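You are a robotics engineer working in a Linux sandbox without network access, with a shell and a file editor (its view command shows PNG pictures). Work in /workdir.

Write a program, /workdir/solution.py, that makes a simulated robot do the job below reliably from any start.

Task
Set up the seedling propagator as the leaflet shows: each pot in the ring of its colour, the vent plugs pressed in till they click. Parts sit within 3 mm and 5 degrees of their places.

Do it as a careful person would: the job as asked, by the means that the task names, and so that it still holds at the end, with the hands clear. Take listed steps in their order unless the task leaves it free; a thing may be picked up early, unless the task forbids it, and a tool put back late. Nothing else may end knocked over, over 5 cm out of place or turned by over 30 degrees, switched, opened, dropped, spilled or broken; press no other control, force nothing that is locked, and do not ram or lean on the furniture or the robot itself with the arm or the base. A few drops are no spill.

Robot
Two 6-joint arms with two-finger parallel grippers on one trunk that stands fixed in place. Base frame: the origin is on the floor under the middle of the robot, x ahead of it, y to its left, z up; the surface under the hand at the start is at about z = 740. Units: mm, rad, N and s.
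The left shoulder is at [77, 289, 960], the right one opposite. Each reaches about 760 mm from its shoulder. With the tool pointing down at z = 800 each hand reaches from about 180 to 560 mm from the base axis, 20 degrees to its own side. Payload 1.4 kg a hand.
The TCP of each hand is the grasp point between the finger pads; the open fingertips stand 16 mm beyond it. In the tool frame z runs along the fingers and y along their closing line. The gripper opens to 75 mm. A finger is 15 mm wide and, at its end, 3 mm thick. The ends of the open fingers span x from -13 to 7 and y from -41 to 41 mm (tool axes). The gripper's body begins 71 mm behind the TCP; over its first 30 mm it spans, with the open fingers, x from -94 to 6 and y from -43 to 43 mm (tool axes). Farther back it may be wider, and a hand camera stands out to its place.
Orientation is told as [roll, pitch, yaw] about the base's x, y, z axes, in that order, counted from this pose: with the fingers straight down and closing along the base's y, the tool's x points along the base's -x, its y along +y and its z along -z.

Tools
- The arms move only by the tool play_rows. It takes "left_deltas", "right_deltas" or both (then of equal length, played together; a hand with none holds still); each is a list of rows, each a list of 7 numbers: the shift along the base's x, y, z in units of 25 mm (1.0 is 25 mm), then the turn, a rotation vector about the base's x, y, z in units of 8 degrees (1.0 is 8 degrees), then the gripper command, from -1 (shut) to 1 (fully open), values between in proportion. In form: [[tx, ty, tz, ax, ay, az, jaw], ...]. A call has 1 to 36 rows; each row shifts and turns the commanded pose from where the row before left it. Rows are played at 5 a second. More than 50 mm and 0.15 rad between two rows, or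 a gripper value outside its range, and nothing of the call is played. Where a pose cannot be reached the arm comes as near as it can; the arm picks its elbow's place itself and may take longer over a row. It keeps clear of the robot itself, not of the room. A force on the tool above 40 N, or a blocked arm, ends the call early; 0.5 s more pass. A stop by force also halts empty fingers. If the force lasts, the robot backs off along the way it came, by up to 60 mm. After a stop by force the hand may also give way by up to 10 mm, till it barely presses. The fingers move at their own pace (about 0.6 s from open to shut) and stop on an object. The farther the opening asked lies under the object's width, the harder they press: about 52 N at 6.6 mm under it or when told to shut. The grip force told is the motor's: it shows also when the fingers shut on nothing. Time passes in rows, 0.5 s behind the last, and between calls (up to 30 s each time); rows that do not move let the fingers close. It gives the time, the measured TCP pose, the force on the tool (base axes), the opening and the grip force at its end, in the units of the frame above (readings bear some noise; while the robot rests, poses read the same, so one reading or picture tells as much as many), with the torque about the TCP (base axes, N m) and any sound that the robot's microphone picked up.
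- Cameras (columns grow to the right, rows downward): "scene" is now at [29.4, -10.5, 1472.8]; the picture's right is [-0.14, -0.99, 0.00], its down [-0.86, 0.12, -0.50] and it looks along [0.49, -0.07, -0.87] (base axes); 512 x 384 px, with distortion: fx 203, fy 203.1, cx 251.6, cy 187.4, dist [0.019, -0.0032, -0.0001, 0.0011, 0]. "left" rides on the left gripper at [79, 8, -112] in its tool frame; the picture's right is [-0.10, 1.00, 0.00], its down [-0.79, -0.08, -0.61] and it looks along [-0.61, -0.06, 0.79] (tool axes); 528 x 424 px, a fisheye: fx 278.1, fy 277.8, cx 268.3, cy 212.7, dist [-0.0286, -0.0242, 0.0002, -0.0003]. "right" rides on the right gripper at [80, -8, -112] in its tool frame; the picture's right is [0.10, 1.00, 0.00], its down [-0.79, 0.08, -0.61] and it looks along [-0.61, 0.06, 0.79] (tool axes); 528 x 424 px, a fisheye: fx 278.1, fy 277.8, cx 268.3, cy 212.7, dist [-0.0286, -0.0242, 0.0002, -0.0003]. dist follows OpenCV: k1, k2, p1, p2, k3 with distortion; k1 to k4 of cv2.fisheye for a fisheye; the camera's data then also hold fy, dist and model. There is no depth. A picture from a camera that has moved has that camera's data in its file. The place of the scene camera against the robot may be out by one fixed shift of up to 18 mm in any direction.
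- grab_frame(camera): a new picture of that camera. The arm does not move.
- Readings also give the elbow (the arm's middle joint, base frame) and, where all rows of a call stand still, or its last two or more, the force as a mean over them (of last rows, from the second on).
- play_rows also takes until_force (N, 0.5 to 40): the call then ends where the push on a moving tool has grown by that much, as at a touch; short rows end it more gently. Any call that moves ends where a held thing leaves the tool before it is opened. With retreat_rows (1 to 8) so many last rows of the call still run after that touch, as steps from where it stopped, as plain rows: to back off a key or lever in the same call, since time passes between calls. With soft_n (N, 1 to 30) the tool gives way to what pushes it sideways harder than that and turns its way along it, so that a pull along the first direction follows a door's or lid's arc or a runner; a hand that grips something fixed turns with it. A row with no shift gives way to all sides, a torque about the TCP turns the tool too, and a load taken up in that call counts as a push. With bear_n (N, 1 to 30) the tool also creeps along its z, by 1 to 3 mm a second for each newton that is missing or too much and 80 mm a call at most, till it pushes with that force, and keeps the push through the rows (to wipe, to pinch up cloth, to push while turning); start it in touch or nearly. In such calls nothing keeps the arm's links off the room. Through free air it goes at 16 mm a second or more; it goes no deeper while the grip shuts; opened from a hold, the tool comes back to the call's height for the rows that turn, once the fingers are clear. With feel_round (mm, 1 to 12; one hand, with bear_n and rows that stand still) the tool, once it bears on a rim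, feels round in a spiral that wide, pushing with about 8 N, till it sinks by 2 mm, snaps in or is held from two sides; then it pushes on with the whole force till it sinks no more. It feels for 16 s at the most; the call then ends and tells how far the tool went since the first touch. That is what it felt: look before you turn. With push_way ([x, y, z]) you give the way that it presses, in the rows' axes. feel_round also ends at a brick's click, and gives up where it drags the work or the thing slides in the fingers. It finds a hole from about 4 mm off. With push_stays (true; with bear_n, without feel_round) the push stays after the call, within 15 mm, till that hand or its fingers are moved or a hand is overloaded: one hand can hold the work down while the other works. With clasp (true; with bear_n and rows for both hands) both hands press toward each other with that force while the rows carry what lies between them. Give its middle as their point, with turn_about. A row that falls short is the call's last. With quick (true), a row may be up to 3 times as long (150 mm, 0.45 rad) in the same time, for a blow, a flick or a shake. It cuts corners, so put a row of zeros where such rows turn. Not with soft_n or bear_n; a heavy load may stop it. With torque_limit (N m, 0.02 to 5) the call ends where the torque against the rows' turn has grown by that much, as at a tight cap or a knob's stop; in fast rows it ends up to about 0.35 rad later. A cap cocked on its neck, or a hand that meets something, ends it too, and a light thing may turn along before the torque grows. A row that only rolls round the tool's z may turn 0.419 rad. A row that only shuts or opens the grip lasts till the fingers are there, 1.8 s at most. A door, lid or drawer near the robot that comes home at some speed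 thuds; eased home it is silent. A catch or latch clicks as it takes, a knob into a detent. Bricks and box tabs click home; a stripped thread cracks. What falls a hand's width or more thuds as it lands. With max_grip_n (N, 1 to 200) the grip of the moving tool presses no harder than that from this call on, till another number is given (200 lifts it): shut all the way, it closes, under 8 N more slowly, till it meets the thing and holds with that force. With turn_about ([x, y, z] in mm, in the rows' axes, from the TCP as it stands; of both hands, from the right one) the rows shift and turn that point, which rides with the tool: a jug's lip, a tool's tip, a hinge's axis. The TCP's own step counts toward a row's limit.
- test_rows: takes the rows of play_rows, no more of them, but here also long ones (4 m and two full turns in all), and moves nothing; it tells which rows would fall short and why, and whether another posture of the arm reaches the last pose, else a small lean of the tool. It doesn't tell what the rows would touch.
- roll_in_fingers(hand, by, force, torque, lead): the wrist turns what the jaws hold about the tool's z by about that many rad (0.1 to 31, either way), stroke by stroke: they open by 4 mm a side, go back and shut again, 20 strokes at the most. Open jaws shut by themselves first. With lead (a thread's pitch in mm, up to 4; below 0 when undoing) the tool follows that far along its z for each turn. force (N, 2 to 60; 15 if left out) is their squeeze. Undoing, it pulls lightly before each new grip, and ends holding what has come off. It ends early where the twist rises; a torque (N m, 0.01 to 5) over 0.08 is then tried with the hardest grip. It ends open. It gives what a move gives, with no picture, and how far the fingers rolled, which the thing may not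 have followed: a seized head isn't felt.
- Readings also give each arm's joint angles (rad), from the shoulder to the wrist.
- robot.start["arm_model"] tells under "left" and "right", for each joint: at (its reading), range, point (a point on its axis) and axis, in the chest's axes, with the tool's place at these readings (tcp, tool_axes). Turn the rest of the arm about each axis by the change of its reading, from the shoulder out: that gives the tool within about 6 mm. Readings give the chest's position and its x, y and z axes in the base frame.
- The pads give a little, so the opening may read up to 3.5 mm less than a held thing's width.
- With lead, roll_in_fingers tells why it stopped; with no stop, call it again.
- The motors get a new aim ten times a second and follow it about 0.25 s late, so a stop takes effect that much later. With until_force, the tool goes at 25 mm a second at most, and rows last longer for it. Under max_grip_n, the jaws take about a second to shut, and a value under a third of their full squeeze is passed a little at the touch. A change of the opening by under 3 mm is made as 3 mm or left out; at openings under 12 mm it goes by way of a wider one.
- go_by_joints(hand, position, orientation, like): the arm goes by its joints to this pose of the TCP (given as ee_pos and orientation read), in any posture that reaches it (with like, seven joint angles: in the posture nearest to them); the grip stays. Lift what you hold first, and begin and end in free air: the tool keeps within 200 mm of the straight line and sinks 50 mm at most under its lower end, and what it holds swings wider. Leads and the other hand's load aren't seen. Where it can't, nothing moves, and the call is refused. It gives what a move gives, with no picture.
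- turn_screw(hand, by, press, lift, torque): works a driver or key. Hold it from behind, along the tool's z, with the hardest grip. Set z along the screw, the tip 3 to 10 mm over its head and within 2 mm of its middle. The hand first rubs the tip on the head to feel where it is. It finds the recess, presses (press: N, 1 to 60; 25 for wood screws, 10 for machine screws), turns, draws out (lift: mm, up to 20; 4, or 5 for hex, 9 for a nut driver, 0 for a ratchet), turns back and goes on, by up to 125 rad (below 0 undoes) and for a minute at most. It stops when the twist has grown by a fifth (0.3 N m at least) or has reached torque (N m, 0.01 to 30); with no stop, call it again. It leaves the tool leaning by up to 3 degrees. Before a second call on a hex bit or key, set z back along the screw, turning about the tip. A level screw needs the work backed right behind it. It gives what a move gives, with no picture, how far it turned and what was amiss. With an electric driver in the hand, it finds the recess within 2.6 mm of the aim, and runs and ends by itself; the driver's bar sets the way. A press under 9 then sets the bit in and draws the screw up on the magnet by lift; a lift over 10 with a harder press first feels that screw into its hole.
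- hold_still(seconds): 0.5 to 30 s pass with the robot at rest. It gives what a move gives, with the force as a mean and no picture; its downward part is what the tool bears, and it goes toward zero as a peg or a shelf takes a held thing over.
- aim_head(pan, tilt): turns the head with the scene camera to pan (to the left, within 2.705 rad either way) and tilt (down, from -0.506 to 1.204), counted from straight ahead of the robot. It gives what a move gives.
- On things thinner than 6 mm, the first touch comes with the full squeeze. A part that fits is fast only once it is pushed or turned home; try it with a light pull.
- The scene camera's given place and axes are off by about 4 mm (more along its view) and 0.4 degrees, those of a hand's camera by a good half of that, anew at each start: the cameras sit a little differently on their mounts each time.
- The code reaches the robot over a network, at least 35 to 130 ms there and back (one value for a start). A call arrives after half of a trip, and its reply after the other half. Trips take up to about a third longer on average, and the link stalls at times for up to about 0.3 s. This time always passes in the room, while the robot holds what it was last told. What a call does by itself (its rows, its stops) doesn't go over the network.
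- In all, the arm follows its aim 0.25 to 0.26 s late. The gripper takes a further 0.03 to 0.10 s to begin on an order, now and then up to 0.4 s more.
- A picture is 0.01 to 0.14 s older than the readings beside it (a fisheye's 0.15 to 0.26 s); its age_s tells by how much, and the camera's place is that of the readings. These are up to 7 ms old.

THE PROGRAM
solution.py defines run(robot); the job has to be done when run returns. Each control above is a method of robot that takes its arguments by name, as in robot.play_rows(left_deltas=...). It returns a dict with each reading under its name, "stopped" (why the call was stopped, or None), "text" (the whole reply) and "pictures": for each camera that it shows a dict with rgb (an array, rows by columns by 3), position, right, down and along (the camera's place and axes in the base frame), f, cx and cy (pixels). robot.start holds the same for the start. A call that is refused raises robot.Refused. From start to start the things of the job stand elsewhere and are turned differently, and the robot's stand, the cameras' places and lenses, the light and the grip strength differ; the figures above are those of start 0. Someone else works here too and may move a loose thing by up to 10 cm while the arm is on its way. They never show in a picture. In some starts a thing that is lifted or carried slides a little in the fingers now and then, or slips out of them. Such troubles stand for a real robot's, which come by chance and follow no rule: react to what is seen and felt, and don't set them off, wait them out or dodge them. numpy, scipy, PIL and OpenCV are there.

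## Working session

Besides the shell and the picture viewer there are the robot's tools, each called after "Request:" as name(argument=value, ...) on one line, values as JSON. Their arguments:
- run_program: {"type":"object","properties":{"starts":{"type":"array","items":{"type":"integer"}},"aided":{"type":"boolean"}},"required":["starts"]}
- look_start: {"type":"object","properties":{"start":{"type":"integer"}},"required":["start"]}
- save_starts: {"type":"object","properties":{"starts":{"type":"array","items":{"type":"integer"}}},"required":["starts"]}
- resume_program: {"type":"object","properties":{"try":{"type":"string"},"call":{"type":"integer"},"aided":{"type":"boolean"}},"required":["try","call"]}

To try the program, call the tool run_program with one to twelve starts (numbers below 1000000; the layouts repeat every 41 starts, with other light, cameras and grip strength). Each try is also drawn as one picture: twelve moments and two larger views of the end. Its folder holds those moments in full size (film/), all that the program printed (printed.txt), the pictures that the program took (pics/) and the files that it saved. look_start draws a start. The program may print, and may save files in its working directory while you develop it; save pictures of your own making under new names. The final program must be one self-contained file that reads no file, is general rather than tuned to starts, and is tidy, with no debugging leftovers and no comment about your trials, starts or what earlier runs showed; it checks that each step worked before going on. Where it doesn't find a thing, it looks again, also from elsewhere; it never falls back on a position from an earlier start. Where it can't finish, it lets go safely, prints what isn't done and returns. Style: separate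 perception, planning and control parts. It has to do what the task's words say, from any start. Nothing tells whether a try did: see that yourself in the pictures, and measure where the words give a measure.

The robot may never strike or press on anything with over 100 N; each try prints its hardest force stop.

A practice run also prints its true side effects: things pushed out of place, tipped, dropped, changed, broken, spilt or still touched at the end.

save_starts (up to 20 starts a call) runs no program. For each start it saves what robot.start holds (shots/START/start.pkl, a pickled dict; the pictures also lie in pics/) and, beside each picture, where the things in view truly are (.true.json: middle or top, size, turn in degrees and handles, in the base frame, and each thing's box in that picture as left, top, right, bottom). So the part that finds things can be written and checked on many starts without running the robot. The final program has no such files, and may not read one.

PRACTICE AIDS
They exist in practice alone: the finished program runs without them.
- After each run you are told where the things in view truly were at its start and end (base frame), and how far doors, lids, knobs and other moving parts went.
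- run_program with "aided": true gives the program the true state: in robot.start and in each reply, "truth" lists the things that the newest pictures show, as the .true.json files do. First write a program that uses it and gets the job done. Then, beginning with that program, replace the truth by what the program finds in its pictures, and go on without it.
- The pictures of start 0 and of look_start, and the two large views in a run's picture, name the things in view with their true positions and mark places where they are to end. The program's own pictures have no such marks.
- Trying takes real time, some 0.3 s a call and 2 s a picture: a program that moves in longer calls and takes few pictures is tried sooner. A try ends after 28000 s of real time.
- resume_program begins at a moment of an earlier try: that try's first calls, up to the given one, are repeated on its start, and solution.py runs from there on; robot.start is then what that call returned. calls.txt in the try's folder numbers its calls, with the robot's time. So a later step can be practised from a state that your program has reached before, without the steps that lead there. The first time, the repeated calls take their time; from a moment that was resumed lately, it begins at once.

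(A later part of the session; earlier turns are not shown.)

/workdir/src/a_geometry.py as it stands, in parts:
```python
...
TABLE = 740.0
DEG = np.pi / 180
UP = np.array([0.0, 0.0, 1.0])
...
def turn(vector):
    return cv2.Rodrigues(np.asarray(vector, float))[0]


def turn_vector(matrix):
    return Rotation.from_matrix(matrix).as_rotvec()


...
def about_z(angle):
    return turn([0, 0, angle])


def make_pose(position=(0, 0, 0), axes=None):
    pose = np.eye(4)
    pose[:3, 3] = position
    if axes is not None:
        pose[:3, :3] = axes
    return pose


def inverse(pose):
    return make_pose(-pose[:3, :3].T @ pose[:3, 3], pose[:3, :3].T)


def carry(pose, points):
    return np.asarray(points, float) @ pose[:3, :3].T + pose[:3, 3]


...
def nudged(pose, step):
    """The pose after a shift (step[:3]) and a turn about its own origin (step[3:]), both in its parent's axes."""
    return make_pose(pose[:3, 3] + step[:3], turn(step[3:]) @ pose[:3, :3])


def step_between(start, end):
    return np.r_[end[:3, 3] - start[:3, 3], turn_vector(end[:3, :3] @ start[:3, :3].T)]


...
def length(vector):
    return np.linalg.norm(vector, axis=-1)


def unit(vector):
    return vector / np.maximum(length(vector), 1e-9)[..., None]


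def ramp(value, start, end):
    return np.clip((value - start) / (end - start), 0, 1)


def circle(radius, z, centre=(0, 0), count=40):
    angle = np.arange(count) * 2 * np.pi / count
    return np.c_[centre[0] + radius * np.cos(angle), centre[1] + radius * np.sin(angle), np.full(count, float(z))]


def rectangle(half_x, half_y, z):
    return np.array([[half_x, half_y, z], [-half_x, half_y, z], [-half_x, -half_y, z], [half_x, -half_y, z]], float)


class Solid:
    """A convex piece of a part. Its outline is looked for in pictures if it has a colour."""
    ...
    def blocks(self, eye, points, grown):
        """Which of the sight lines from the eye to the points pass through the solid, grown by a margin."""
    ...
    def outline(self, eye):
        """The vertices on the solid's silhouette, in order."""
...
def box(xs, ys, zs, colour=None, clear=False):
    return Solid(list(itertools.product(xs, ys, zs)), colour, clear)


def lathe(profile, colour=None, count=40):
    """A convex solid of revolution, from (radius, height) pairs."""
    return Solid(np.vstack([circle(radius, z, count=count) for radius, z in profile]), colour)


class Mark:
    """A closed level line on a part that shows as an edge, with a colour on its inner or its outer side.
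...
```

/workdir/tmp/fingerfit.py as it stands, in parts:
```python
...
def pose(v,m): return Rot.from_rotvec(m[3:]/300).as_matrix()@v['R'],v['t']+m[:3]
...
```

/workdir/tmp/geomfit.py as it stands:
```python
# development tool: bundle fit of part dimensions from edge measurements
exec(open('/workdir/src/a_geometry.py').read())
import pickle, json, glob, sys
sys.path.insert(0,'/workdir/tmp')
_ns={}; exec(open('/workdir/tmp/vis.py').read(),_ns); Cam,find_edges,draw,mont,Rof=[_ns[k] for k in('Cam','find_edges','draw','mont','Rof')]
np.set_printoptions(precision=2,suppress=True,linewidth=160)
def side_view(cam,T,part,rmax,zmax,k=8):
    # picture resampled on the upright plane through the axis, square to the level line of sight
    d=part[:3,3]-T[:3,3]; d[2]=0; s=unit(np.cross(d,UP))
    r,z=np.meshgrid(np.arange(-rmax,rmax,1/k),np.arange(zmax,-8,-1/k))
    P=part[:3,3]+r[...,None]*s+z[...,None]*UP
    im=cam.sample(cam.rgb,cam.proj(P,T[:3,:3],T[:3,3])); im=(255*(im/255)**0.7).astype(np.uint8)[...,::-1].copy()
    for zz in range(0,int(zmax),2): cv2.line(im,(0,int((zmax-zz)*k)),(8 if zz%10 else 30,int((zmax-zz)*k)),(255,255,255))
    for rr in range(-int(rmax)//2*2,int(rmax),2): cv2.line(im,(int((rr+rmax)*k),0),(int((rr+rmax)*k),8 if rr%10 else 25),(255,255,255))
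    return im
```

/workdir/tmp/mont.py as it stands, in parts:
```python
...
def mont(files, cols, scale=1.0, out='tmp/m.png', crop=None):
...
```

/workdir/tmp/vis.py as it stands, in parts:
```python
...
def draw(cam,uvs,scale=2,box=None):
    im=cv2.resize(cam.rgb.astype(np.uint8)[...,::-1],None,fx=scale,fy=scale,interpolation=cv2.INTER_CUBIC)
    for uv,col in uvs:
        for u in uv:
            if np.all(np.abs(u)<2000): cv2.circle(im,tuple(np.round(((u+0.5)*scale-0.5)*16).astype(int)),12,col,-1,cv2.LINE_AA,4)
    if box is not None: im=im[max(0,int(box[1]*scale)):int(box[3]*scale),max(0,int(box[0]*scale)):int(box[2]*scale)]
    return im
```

View /workdir/tmp/m2.png

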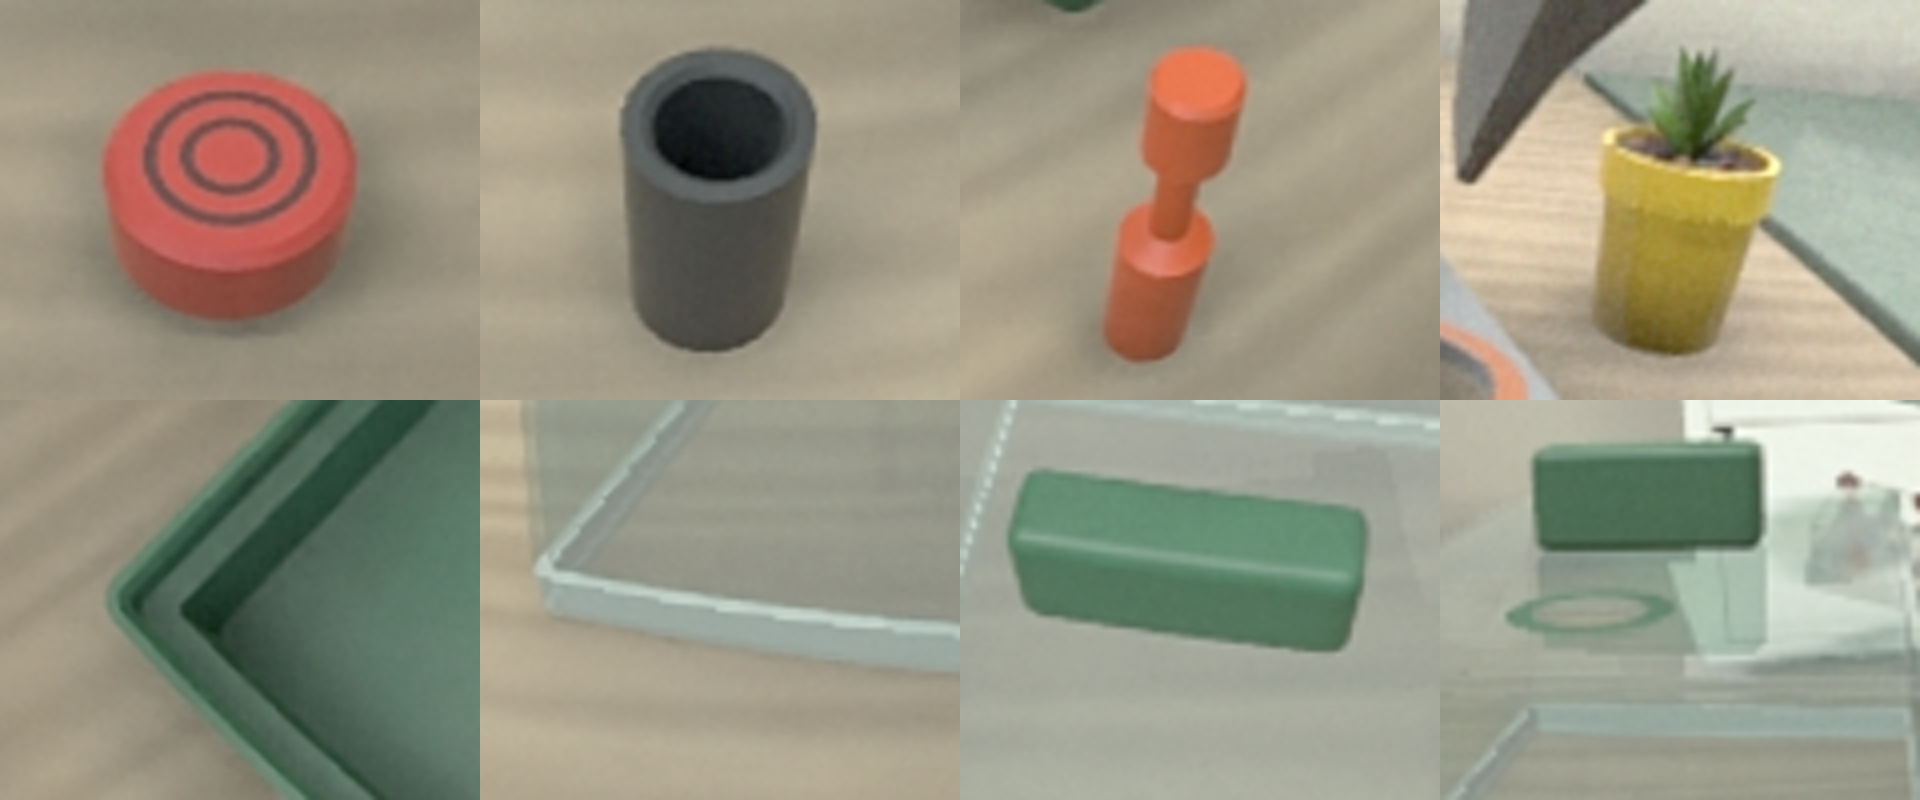

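```bash
cd /workdir; cat > src/c_percep.py <<'E'


# ======================================================================================================================
# Perception
# ======================================================================================================================

WOOD_CHROMA = np.array([0.13, -0.17])
# Hue (degrees), its half width, and the strengths at which a colour begins and is full, seen from the wood's chroma.
HUES = {"green": (192, 27, 0.14, 0.36), "blue": (135, 25, 0.27, 0.45), "yellow": (277, 20, 0.12, 0.35),
        "orange": (326, 24, 0.10, 0.30), "coral": (339, 17, 0.20, 0.50), "red": (4, 15, 0.18, 0.45),
        "leaf": (240, 22, 0.12, 0.35)}
CHANNELS = [*HUES, "pale", "white", "light", "dark"]


class View:
    """A picture with its lens, its camera's pose, and one map for each colour that the parts have."""

    def __init__(self, picture, pose=None):
        self.rgb = picture["rgb"].astype(np.float32)
        self.size = np.array(self.rgb.shape[1::-1])
        self.focal = np.array([picture["f"], picture["fy"]])
        self.middle = np.array([picture["cx"], picture["cy"]])
        self.dist = np.asarray(picture["dist"], float)
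        self.fisheye = picture["model"] == "fisheye"
        axes = np.array([picture["right"], picture["down"], picture["along"]], float).T
        self.pose = make_pose(picture["position"], turn(turn_vector(axes))) if pose is None else pose
        self.maps = self._colour_maps()

    def pixels(self, local):
        """The pixels of points given in the camera's own frame."""
        x, y, z, k = local[..., 0], local[..., 1], local[..., 2], self.dist
        if self.fisheye:
            radius = np.hypot(x, y) + 1e-9
            angle = np.minimum(np.arctan2(radius, z), 1.5)
            bent = angle * (1 + angle ** 2 * (k[0] + angle ** 2 * (k[1] + angle ** 2 * (k[2] + angle ** 2 * k[3]))))
            return local[..., :2] * (bent / radius)[..., None] * self.focal + self.middle
        x, y = x / np.maximum(z, 1), y / np.maximum(z, 1)
        r2 = np.minimum(x * x + y * y, 4)
        gain = 1 + r2 * (k[0] + r2 * (k[1] + r2 * k[4]))
        flat = [x * gain + 2 * k[2] * x * y + k[3] * (r2 + 2 * x * x),
                y * gain + 2 * k[3] * x * y + k[2] * (r2 + 2 * y * y)]
        return np.stack(flat, -1) * self.focal + self.middle

    def project(self, points):
        return self.pixels(carry(inverse(self.pose), points))

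    def shows(self, pixels):
        inside = ((pixels > 4) & (pixels < self.size - 5)).all(-1)
        return inside & (length(pixels - self.middle) < 0.93 * self.focal[0]) if self.fisheye else inside

    def sample(self, image, pixels):
        """An image's values at a two-dimensional array of pixels."""
        return cv2.remap(image, pixels.astype(np.float32), None, cv2.INTER_LINEAR, borderMode=cv2.BORDER_REPLICATE)

    def lookup(self, pixels, channels):
        """The value of each pixel in its own colour map."""
        column, row = np.moveaxis(np.clip(np.rint(pixels), 0, self.size - 1).astype(int), -1, 0)
        return self.maps[row, column, channels]

    def _colour_maps(self):
        """The wood of the table serves as the reference for the camera's colour cast and brightness."""
        logs = np.log(cv2.GaussianBlur(self.rgb, (0, 0), 0.7) + 12)
        chroma = logs[..., [0, 2]] - logs[..., 1:2]
        light = logs.mean(-1)
        spots = self.project(np.moveaxis(np.mgrid[200:760:8, -560:480:8, TABLE:TABLE + 1], 0, -1)[:, :, 0])
        seen = self.shows(spots)
        tones, lights = self.sample(chroma, spots)[seen], self.sample(light, spots)[seen]
        wood, level = WOOD_CHROMA, np.median(light)
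        for reach in (0.15, 0.1, 0.07):
            alike = (length(tones - wood) < reach) & (lights > 4.1)
            if alike.sum() > 20:
                wood, level = np.median(tones[alike], 0), np.median(lights[alike])
        away, light = chroma - wood.astype(np.float32), light - np.float32(level)
        hue, strength = np.arctan2(away[..., 1], away[..., 0]) / np.float32(DEG), length(away)
        maps = [ramp(strength, low, high) * ramp(np.abs((hue - mid + 180) % 360 - 180), width + 6, width - 6)
                for mid, width, low, high in HUES.values()]
        neutral = ramp(away @ np.float32([-0.6, 0.8]), 0.03, 0.15) * ramp(length(away - [-0.13, 0.17]), 0.28, 0.16)
        pale = neutral * ramp(light, -0.75, -0.45)
        return np.stack([*maps, pale, 0.6 * pale + light, light / 0.6, -light / 0.6], -1).astype(np.float32)


def along_line(corners, eye, spacing):
    """Points on a closed line at even steps of the angle of sight, with the line's direction at each."""
    sides = np.roll(corners, -1, 0) - corners
    sight = corners + sides / 2 - eye
    ends = np.r_[0, np.cumsum(length(np.cross(sides, unit(sight))) / length(sight) + 1e-9)]
    count = int(np.clip(ends[-1] / spacing, 8, 160))
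    marks = (np.arange(count) + 0.5) * ends[-1] / count
    side = np.searchsorted(ends, marks) - 1
    part = (marks - ends[side]) / (ends[side + 1] - ends[side])
    return corners[side] + sides[side] * part[:, None], unit(sides[side])


def edges_seen_from(kind, eye, spacing):
    """The edge points of a part that it does not hide itself: places, directions, outward ways and colour maps."""
    found = []
    for solid in kind.solids:
        if solid.colour:
            points, ways = along_line(solid.outline(eye), eye, spacing)
            outward = unit(np.cross(ways, points - eye))
            outward *= np.sign(((points - solid.centre) * outward).sum(1))[:, None]
            beside = points + 0.8 * outward
            keep = np.ones(len(points), bool)
            for other in kind.solids:
                if other is not solid and other.colour == solid.colour:
                    keep &= ~other.blocks(eye, eye + 3 * (beside - eye), 0)
                elif other is not solid and not other.clear and not solid.clear:
                    keep &= ~other.blocks(eye, beside, 0)
            found.append((points[keep], ways[keep], outward[keep], np.full(keep.sum(), CHANNELS.index(solid.colour))))
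    for mark in kind.marks:
        if eye[2] > mark.corners[0, 2] + 5:
            points, ways = along_line(mark.corners, eye, spacing)
            outward = np.cross(ways, UP)
            keep = mark.only * (unit(eye - points) * outward).sum(1) >= 0.08 * abs(mark.only)
            for other in kind.solids:
                if not other.clear:
                    keep &= ~other.blocks(eye, points + 2 * unit(eye - points), 0.3)
            outward = outward if mark.inside else -outward
            found.append((points[keep], ways[keep], outward[keep], np.full(keep.sum(), CHANNELS.index(mark.colour))))
    return [np.concatenate(column) for column in zip(*found)]


class Track:
    """The fit of one part to one picture. Its pose is in the base frame, or in the tool's if the hand holds it."""

    def __init__(self, kind, pose, spread, held=False):
        self.kind, self.pose, self.held = kind, pose, held
        self.expected, self.spread = pose, np.asarray(spread, float)
        self.count, self.seen, self.match = 0, 0.0, 0.0

    @property
    def good(self):
        return self.count >= 10 and self.match >= self.kind.least_match


class Fit:
    """Fits the tool's pose and the parts' poses together to the edges in one picture."""

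    def __init__(self, view, tool, mount, tool_spread, tracks, screens=()):
        self.view, self.tool, self.mount = view, tool, mount
        self.expected, self.tool_spread = tool, np.asarray(tool_spread, float)
        self.tracks, self.screens = list(tracks), list(screens)

    def camera(self, track):
        return self.mount if track.held else self.tool @ self.mount

    def world(self, track):
        return self.tool @ track.pose if track.held else track.pose

    def choose_edges(self, track):
        """Picks the track's edge points that nothing else hides."""
        camera, own = self.tool @ self.mount, self.world(track)
        points, ways, outward, channels = edges_seen_from(track.kind, carry(inverse(own), camera[:3, 3]), 0.011)
        keep = self.view.shows(self.view.pixels(carry(inverse(camera) @ own, points)))
        world = carry(own, points)
        world += 3.5 * unit(camera[:3, 3] - world)
        for other in self.tracks + self.screens:
            if other is not track and keep.any():
                back = inverse(self.world(other))
                eye, local = carry(back, camera[:3, 3]), carry(back, world)
                if other.kind.hull.blocks(eye, local, 2).any():
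                    for solid in other.kind.solids:
                        if not solid.clear:
                            keep &= ~solid.blocks(eye, local, 1.5)
        track.edges = points[keep], ways[keep], outward[keep], channels[keep]
        track.count, track.seen = int(keep.sum()), keep.sum() / max(len(keep), 1)

    def drawn(self, track):
        """The pixels of the track's edge points and the normals there, pointing away from the colour."""
        points, ways, outward, _ = track.edges
        to_camera = inverse(self.camera(track)) @ track.pose
        pixels = self.view.pixels(carry(to_camera, points))
        way = unit(self.view.pixels(carry(to_camera, points + 0.05 * ways)) - pixels)
        normals = np.c_[way[:, 1], -way[:, 0]]
        out = self.view.pixels(carry(to_camera, points + 0.05 * outward)) - pixels
        return pixels, normals * np.where((out * normals).sum(1) < 0, -1, 1)[:, None]

    def best_shift(self, track, reach):
        """The shift in the picture at which the track's outline meets its colours best."""
        pixels, normals = self.drawn(track)
        every = max(1, len(pixels) // 90)
        pixels, normals, channels = pixels[::every], normals[::every], track.edges[3][::every]
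        steps = np.arange(-int(reach / 2), int(reach / 2) + 1) * 2.0
        shifts = np.array(list(itertools.product(steps, steps)))
        spots = pixels + shifts[:, None]
        fall = self.view.lookup(spots - 2 * normals, channels) - self.view.lookup(spots + 2 * normals, channels)
        score = np.clip(fall, -0.3, 0.6).mean(1) * (1 - 0.25 * (length(shifts) / reach) ** 2)
        return shifts[np.argmax(score)]

    def find_edges(self, track, reach, shift=0):
        """Searches across each edge point for the end of its colour, then for the steepest change beside that."""
        pixels, normals = self.drawn(track)
        steps = np.arange(-reach - 3, reach + 3.1, 0.5)
        line = (pixels + shift)[:, None] + steps[None, :, None] * normals[:, None]
        aside = np.c_[-normals[:, 1], normals[:, 0]][:, None]
        colour = sum(self.view.lookup(line + k * aside, track.edges[3][:, None]) for k in (-1, 0, 1)) / 3
        rgb = sum(self.view.sample(self.view.rgb, line + k * aside) for k in (-1, 0, 1)) / 3
        fall = -4 * ndimage.gaussian_filter1d(colour, 1.5, order=1, mode="nearest") * 1.6
        steep = length(ndimage.gaussian_filter1d(rgb, 1.2, axis=1, order=1, mode="nearest"))
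        liking = np.exp(-0.5 * (steps / reach) ** 2) * (np.abs(steps) <= reach)
        rows, best = np.arange(len(pixels)), np.argmax(fall * liking, 1)
        strength = ramp(fall[rows, best], 0.05, 0.3)
        for _ in range(3):
            best = best + np.sign(steep[rows, best + 1] - steep[rows, best - 1]).astype(int) * (
                steep[rows, best] < np.maximum(steep[rows, best - 1], steep[rows, best + 1]))
        before, peak, after = steep[rows, best - 1], steep[rows, best], steep[rows, best + 1]
        offset = steps[best] + 0.25 * np.clip((before - after) / np.minimum(before - 2 * peak + after, -1e-6), -1, 1)
        track.found = pixels + shift + offset[:, None] * normals
        track.normals = normals
        track.weights = strength * ramp(peak, 0.7, 2.5) * (peak >= np.maximum(before, after))

    def misses(self, track):
        """How far each edge point lies from its edge (pixels), and how that changes with the two poses."""
        points, back = carry(track.pose, track.edges[0]), inverse(self.camera(track))
        moved = points + np.vstack([np.zeros(3), 0.01 * np.eye(3)])[:, None]
        across = ((self.view.pixels(carry(back, moved)) - track.found) * track.normals).sum(-1)
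        slope = (across[1:] - across[0]).T / 0.01
        own = np.c_[slope, np.cross(points - track.pose[:3, 3], slope)]
        tool = -np.c_[slope, np.cross(points - self.tool[:3, 3], slope)] * (not track.held)
        return across[0], np.c_[tool, own]

    def improve(self, tracks, scale):
        """One robust Gauss-Newton step for the tool and the tracks."""
        weight = 1 / np.concatenate([self.tool_spread] + [track.spread for track in tracks]) ** 2
        drift = [step_between(self.expected, self.tool)] + [step_between(t.expected, t.pose) for t in tracks]
        normal, pull = np.diag(weight), weight * np.concatenate(drift)
        for k, track in enumerate(tracks):
            miss, slopes = self.misses(track)
            trust = track.weights / (1 + (miss / scale) ** 2) / max(0.45, 0.5 * scale) ** 2
            index = np.r_[:6, 6 * k + 6:6 * k + 12]
            normal[np.ix_(index, index)] += slopes.T @ (trust[:, None] * slopes)
            pull[index] += slopes.T @ (trust * miss)
            track.match = (np.minimum(2 * track.weights, 1) * ramp(np.abs(miss), 1.6, 0.8)).mean()
        steps = -np.linalg.solve(normal, pull).reshape(-1, 6)
        self.tool = nudged(self.tool, steps[0])
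        for track, step in zip(tracks, steps[1:]):
            track.pose = nudged(track.pose, step)
        self.tool_doubt = np.sqrt(np.diag(np.linalg.inv(normal))[:6])

    def settle(self, tracks, reaches, shift_reach=0):
        for k, reach in enumerate(reaches):
            if k in (0, 2):
                for track in tracks:
                    self.choose_edges(track)
                tracks = [track for track in tracks if track.count >= 10]
            for track in tracks:
                shift = self.best_shift(track, shift_reach) if shift_reach and k == 0 else 0
                self.find_edges(track, reach, shift)
            for scale in (reach, reach / 2, reach / 3):
                self.improve(tracks, scale)
        return tracks

    def run(self, shift_reach):
        """Fits all tracks, then fits again without those that the picture does not bear out."""
        tracks = self.settle(self.tracks, (5, 4, 3, 2), shift_reach)
        for track in tracks:
            if not track.good:
                track.pose = track.expected
        self.settle([track for track in tracks if track.good], (2, 1.5))
        return self
E
cat > tmp/kinds_dev.py <<'E'
class Kind:
    def __init__(self,solids,marks=(),least_match=0.45):
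        self.solids,self.marks,self.least_match=solids,list(marks),least_match
        v=np.vstack([s.vertices for s in solids]); self.hull=box(*np.c_[v.min(0),v.max(0)])
G=dict(tx=101,ty=66,tz=34,trx=98,try_=63,tlz=26,twx=90.5,twy=55.5,tfz=3,tc=1,
 rz=24,tab0=26,tab1=52,tabt=3.5,tabz=44,
 pr0=15,pr1=19.5,pz1=38,pr2=21,pz2=48,pri=19,
 ur=11,uz=44,uri=7.7,uc=1,
 fr=7,fz1=26,fs=3,fz2=50,fz=66,fc=1,fhr=7,
 gr=14,gz0=8,gz=20,gc=1,g1=9.5,g2=8.3,
 dx=96,dy=61,dz=80,da=56,dri=9.5,dro=14,dhx=7,dhy=25,dhz=100,db=5,dc=1.5)
def rbox(x,y,z0,z1,c,colour,clear=False,foot=False):
    v=[rectangle(x-c,y,z1-c),rectangle(x,y-c,z1-c),rectangle(x-c,y-c,z1),rectangle(x-c,y,z0),rectangle(x,y-c,z0)]
    return Solid(np.vstack(v),colour,clear)
def make_kinds(G):
    g=type('g',(),G); K={}
    walls=[]
    for s in(1,-1):
        walls+=[box((s*g.trx,s*(g.tx-1)),(-g.ty+1,g.ty-1),(0,g.tz-.3)),box((-g.tx+1,g.tx-1),(s*g.try_,s*(g.ty-1)),(0,g.tz-.3)),box((s*g.twx,s*(g.tx-1)),(-g.ty+1,g.ty-1),(0,g.tlz)),box((-g.tx+1,g.tx-1),(s*g.twy,s*(g.ty-1)),(0,g.tlz))]
    K['tray']=Kind([rbox(g.tx,g.ty,0,g.tz,g.tc,'green',True)]+walls,[Mark(rectangle(g.twx,g.twy,g.tlz),'light',False,-1),Mark(rectangle(g.trx,g.try_,g.tz),'light',False,-1),Mark(rectangle(g.trx,g.try_,g.tlz),'light',True,-1),Mark(rectangle(g.twx,g.twy,g.tfz),'light',True,-1)])
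    marks=[]
    for col,c in dict(yellow=(56,27),white=(56,-27),blue=(-56,27),orange=(-56,-27)).items():
        marks+=[Mark(circle(24.4,g.rz,c),col,True),Mark(circle(19.1,g.rz,c),col,False,1)]
    K['rack']=Kind([box((-89.25,89.25),(-54.4,54.4),(g.rz-3,g.rz),'pale')]+[box((-g.tabt,g.tabt),(s*g.tab0,s*g.tab1),(g.rz,g.tabz)) for s in(1,-1)],marks+[Mark(circle(11.65,g.rz),'light',False,1)])
    for col in('yellow','white','blue','orange'):
        c='pale' if col=='white' else col
        K[col]=Kind([lathe([(g.pr0,0),(g.pr1,g.pz1)],c),lathe([(g.pr2,g.pz1),(g.pr2,g.pz2)],c),lathe([(3,g.pz2),(15,58),(12,68)],count=10)],[Mark(circle(g.pri,g.pz2),'light',False,1)])
    K['tube']=Kind([lathe([(g.ur-g.uc,0),(g.ur,g.uc),(g.ur,g.uz-.3),(g.ur-.3,g.uz)],'dark')],[Mark(circle(g.uri,g.uz-.8),'dark',True,-1)])
    K['float']=Kind([lathe([(g.fr-g.fc,0),(g.fr,g.fc),(g.fr,g.fz1),(g.fs,g.fz1+3)],'coral'),lathe([(g.fs,g.fz1+2),(g.fs,g.fz2-2)],'coral',16),lathe([(g.fs,g.fz2-3),(g.fhr,g.fz2),(g.fhr,g.fz-g.fc),(g.fhr-g.fc,g.fz)],'coral')])
    K['plug']=Kind([lathe([(g.gr,g.gz0),(g.gr,g.gz-g.gc),(g.gr-g.gc,g.gz)],'red'),lathe([(9,0),(9,g.gz0)],count=12)],[Mark(circle(g.g1,g.gz),'dark',True),Mark(circle(g.g2,g.gz),'dark',False)])
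    marks=[m for s in(1,-1) for m in(Mark(circle(g.dro,g.dz,(s*g.da,0)),'green',True),Mark(circle(g.dri,g.dz,(s*g.da,0)),'green',False))]
    K['dome']=Kind([box((-g.dx,g.dx),(-g.dy,g.dy),(0,g.dz),'pale',True),rbox(g.dhx,g.dhy,g.dz,g.dhz,g.dc,'green')],marks+[Mark(rectangle(g.dx,g.dy,g.db),'light',True,-1),Mark(rectangle(g.dx-1,g.dy-1,g.db),'light',False,1)])
    return K
FINGER=np.array([[-46.9,1.95,-32.8],[-7.05,0,13.9],[7.9,0,14.1],[6.6,3.04,12.0],[6.1,7.72,-12.1],[7.3,22.65,-51.3],[7,23.5,-68]])
def hand_kind(op):
    S=[]
    for s in(1,-1):
        m=lambda v:np.array(v,float)*[1,s,1]+[0,s*op/2,0]
        S+=[Solid(m([[-7,0,15],[8,0,15],[-7,3,15],[7,3,15],[-29,0,-12],[-29,8,-12],[7,0,-12],[7,8,-12]])),Solid(m([[-29,0,-12],[-29,8,-12],[7,0,-12],[7,8,-12],[7,23,-51],[7,24,-71],[7,2,-71],[-80,2,-71],[-80,24,-71],[-62,23,-51]]))]
    S.append(box((-94,8),(-60,60),(-101,-68)))
    return Kind(S)
E
cat > tmp/geomfit2.py <<'E'
exec(open('/workdir/tmp/geomfit.py').read()); exec(open('src/c_percep.py').read()); exec(open('tmp/kinds_dev.py').read())
import time,os
if os.path.exists('tmp/G.json'): G.update(json.load(open('tmp/G.json')))
TR=dict(tray=(369,18,99),rack=(487,-209,9),dome=(481,266,-12),orange=(218,-24,0),white=(539,108,0),blue=(349,-322,0),yellow=(508,-322,0),tube=(303,191,0),float=(224,143,0),plug=(314,271,0),plug2=(267,379,0))
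pics=[]
for f in sorted(glob.glob('runs/005_start3/pics/*.png'))[7:-3]:
    p=json.load(open(f[:-3]+'json')); p['rgb']=cv2.imread(f)[...,::-1].copy(); pics.append(('left' if 'left' in f else 'right',p,int(f.split('/')[-1][:3])))
for s in(3,44):
    pics+=[('right',e['pics']['right'],0) for e in pickle.load(open(f'runs/007_start{s}/log.pkl','rb')) if 'pics' in e][:36:3]
X,M,groups,NOM=pickle.load(open('tmp/finger.pkl','rb'))
def overlay(f,scale=2,box_=None,only=None):
    cam=type('c',(),dict(rgb=f.view.rgb)); U=[]
    for t in f.tracks:
        if t.count>=10 and hasattr(t,'weights') and (only is None or t.name==only):
            uv=f.drawn(t)[0]; ok=t.weights>0.3 if len(t.weights)==len(uv) else np.ones(len(uv),bool)
            U+=[(uv[ok],(255,0,255) if t.good else (0,0,255)),(uv[~ok],(255,255,0))]
    return draw(cam,U,scale,box_)
K=make_kinds(G); fits=[]
for side,p,n in pics:
    v=View(p); mount=make_pose(NOM[side][1],NOM[side][0]); tool=v.pose@inverse(mount)
    tr=[]
    for k,(x,y,a) in TR.items():
        big=k in('tray','rack','dome')
        t=Track(K[k.rstrip('2')],make_pose([x+(13 if k=='dome' and n>=37 else 0),y,740],about_z(a*DEG)),[1,1,.01,1e-4,1e-4,0.01 if big else 1e-4]); t.name=k; tr.append(t)
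        if k=='dome': t.spread[0]=6
    hk=Track(hand_kind(75),np.eye(4),np.ones(6),True)
    t0=time.time(); f=Fit(v,tool,mount,[6,6,6,.04,.04,.02],tr,[hk]).run(24); fits.append(f)
    if __name__=='__main__' and len(sys.argv)<2: print(n,side,f'{time.time()-t0:.2f}',step_between(tool,f.tool)*[1,1,1,57,57,57],' '.join(f'{t.name}:{t.count}/{t.match:.2f}' for t in tr if t.count>=10))
if len(sys.argv)<2: mont([overlay(fits[i],1.6,(70,0,470,290)) for i in(1,3,6,11,13,15,17,21,29)],3,1,'tmp/m.png')
E
python3 tmp/geomfit2.py | head -32
```

```text
21 left 0.17 [1.28 0.52 2.16 0.33 3.66 1.54] tray:83/0.97 rack:45/0.76 dome:431/0.57 white:51/0.93
23 left 0.15 [ 0.73  0.4  -2.33 -0.22  3.66  1.07] tray:38/1.00 dome:446/0.60 white:59/0.82
26 left 0.22 [0.86 2.92 0.95 0.17 3.32 1.84] tray:239/0.79 rack:74/0.77 dome:436/0.63 white:28/0.89 tube:32/0.81 plug:50/0.86
28 left 0.20 [ 0.26  5.76 -2.07 -0.91  4.29  1.09] tray:193/0.90 rack:64/0.47 dome:412/0.51 white:50/0.75
31 left 0.20 [-2.99  3.04 -8.17 -0.82  2.02  1.06] tray:176/0.94 rack:66/0.34 dome:379/0.33 white:50/0.58 tube:46/0.99 plug:64/1.00
34 left 0.23 [-1.11 -0.17  2.84  0.44  2.83  1.79] tray:375/0.89 rack:103/0.81 dome:370/0.63 tube:39/0.97 plug:68/0.99 plug2:56/0.98
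37 left 0.25 [-4.15  5.77  2.31  1.58  1.59  2.18] tray:95/0.96 dome:419/0.64 orange:22/0.65 white:50/0.86 tube:36/0.97 float:33/0.87 plug:57/1.00
41 left 0.22 [-1.28 -3.65  1.02  2.41  0.87  1.74] tray:160/0.86 dome:326/0.50 white:62/0.90 tube:40/0.72 float:16/0.94 plug:50/0.75 plug2:38/0.45
44 left 0.23 [-1.24 -0.51  2.8   0.4   3.06  1.8 ] tray:386/0.88 rack:102/0.77 dome:343/0.63 tube:39/0.99 plug:68/0.98 plug2:62/0.99
46 left 0.24 [-3.2   1.21 -1.11 -0.11  2.46  1.79] tray:249/0.91 rack:30/0.42 dome:110/0.60 tube:62/0.99 float:23/0.91 plug:101/0.98 plug2:89/0.99
48 left 0.21 [-3.65  0.36  0.79 -0.23  2.64  1.6 ] tray:231/0.90 rack:20/0.35 dome:111/0.61 tube:66/1.00 plug:111/0.99 plug2:89/0.97
51 left 0.19 [-2.64  2.61 -7.11 -1.03  3.3   1.44] tray:191/0.95 rack:56/0.27 dome:157/0.57 tube:87/0.98 plug:137/0.87
53 left 0.27 [-3.46  4.38  0.89  1.14  1.27  1.98] tray:325/0.88 rack:121/0.80 dome:108/0.62 tube:55/0.98 float:42/0.66 plug:84/0.98 plug2:64/0.93
56 left 0.24 [-2.37  5.65 -6.79 -0.03  2.54  1.7 ] tray:342/0.90 rack:107/0.61 dome:227/0.58 white:21/0.57 tube:82/0.99 plug:101/0.92
58 left 0.20 [-0.09  9.42  0.46  1.96  2.03  2.2 ] tray:123/0.97 dome:205/0.44 orange:58/0.67 tube:29/1.00 float:37/0.74 plug:65/0.97
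61 left 0.26 [-2.86  8.85 -5.    1.06  2.78  1.57] tray:280/0.97 rack:23/0.37 dome:269/0.49 orange:60/0.68 blue:29/0.83 tube:61/0.98 float:66/0.57 plug:74/0.86
63 left 0.27 [-3.44  4.55  3.36  2.26  1.54  1.96] tray:267/0.76 dome:268/0.54 orange:51/0.70 white:25/0.56 blue:30/0.78 tube:38/1.00 float:25/0.81 plug:60/0.98
66 left 0.22 [ 3.11 10.38 -3.81  1.9   2.04  1.93] tray:558/0.86 dome:123/0.43 orange:62/0.74 white:59/0.68 blue:39/0.70
70 right 0.21 [-0.87 -2.82  3.98 -0.29  1.25  0.26] tray:164/0.85 rack:417/1.00 dome:17/0.37 white:42/0.78 yellow:65/0.84
72 right 0.17 [-1.09 -0.76  3.38 -0.17  1.15  0.56] tray:79/0.87 rack:404/1.00 white:34/0.74 yellow:76/0.81
75 right 0.22 [-1.92 -3.57  0.18 -0.62  1.33  0.49] tray:124/0.82 rack:454/0.95 dome:25/0.50 white:42/0.59 yellow:70/0.70
77 right 0.22 [-0.79 -4.05 -2.59 -1.16  1.26  0.67] tray:124/0.98 rack:381/0.82 dome:42/0.36 white:30/0.48 blue:43/0.85 yellow:67/0.72
80 right 0.25 [-1.31  0.88  4.05 -0.67  1.03  0.43] tray:266/0.83 rack:401/0.99 dome:66/0.43 white:39/0.76 blue:40/0.85 yellow:56/0.68
82 right 0.19 [ 1.42 -7.7   2.93 -0.75  1.02 -0.18] tray:26/0.97 rack:468/1.00 orange:32/0.71 blue:36/0.71
85 right 0.26 [ 0.01 -4.57  0.05 -0.78  0.91  0.53] tray:149/0.90 rack:545/0.97 dome:147/0.38 orange:41/0.67 white:41/0.47 plug:24/0.42
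87 right 0.23 [-0.73 -1.09  3.96 -0.48  1.07  0.22] tray:269/0.85 rack:400/0.99 dome:68/0.39 white:39/0.71 blue:42/0.85 yellow:56/0.82
90 right 0.22 [-1.22  1.9   5.8  -0.16  1.29  0.47] tray:141/0.95 rack:190/0.87 dome:20/0.55 white:32/0.78 blue:82/0.92 yellow:57/0.62
92 right 0.19 [-3.04  0.95  2.44 -0.51  1.53  0.48] tray:73/0.99 rack:284/0.92 white:32/0.31 blue:98/0.79 yellow:59/0.49
95 right 0.32 [ 0.1  -3.21  2.93 -1.51  0.84  0.1 ] tray:311/0.89 rack:340/0.96 dome:45/0.43 orange:58/0.76 white:25/0.73 yellow:47/0.69 tube:30/0.84 float:32/0.82 plug:32/0.56 plug2:29/0.54
97 right 0.18 [ 3.13 -7.81 -2.15 -1.84  1.35  0.01] tray:550/0.83 dome:30/0.60 orange:56/0.72 float:47/0.78
99 right 0.19 [  0.92 -10.55  -5.66  -1.89   1.13   0.63] tray:380/0.80 dome:238/0.31 tube:36/0.95 float:50/0.78 plug2:31/0.40
0 right 0.13 [ 1.45  2.88  3.26 -0.31  1.24  0.63] rack:408/0.99 blue:28/0.78 yellow:22/0.90
```

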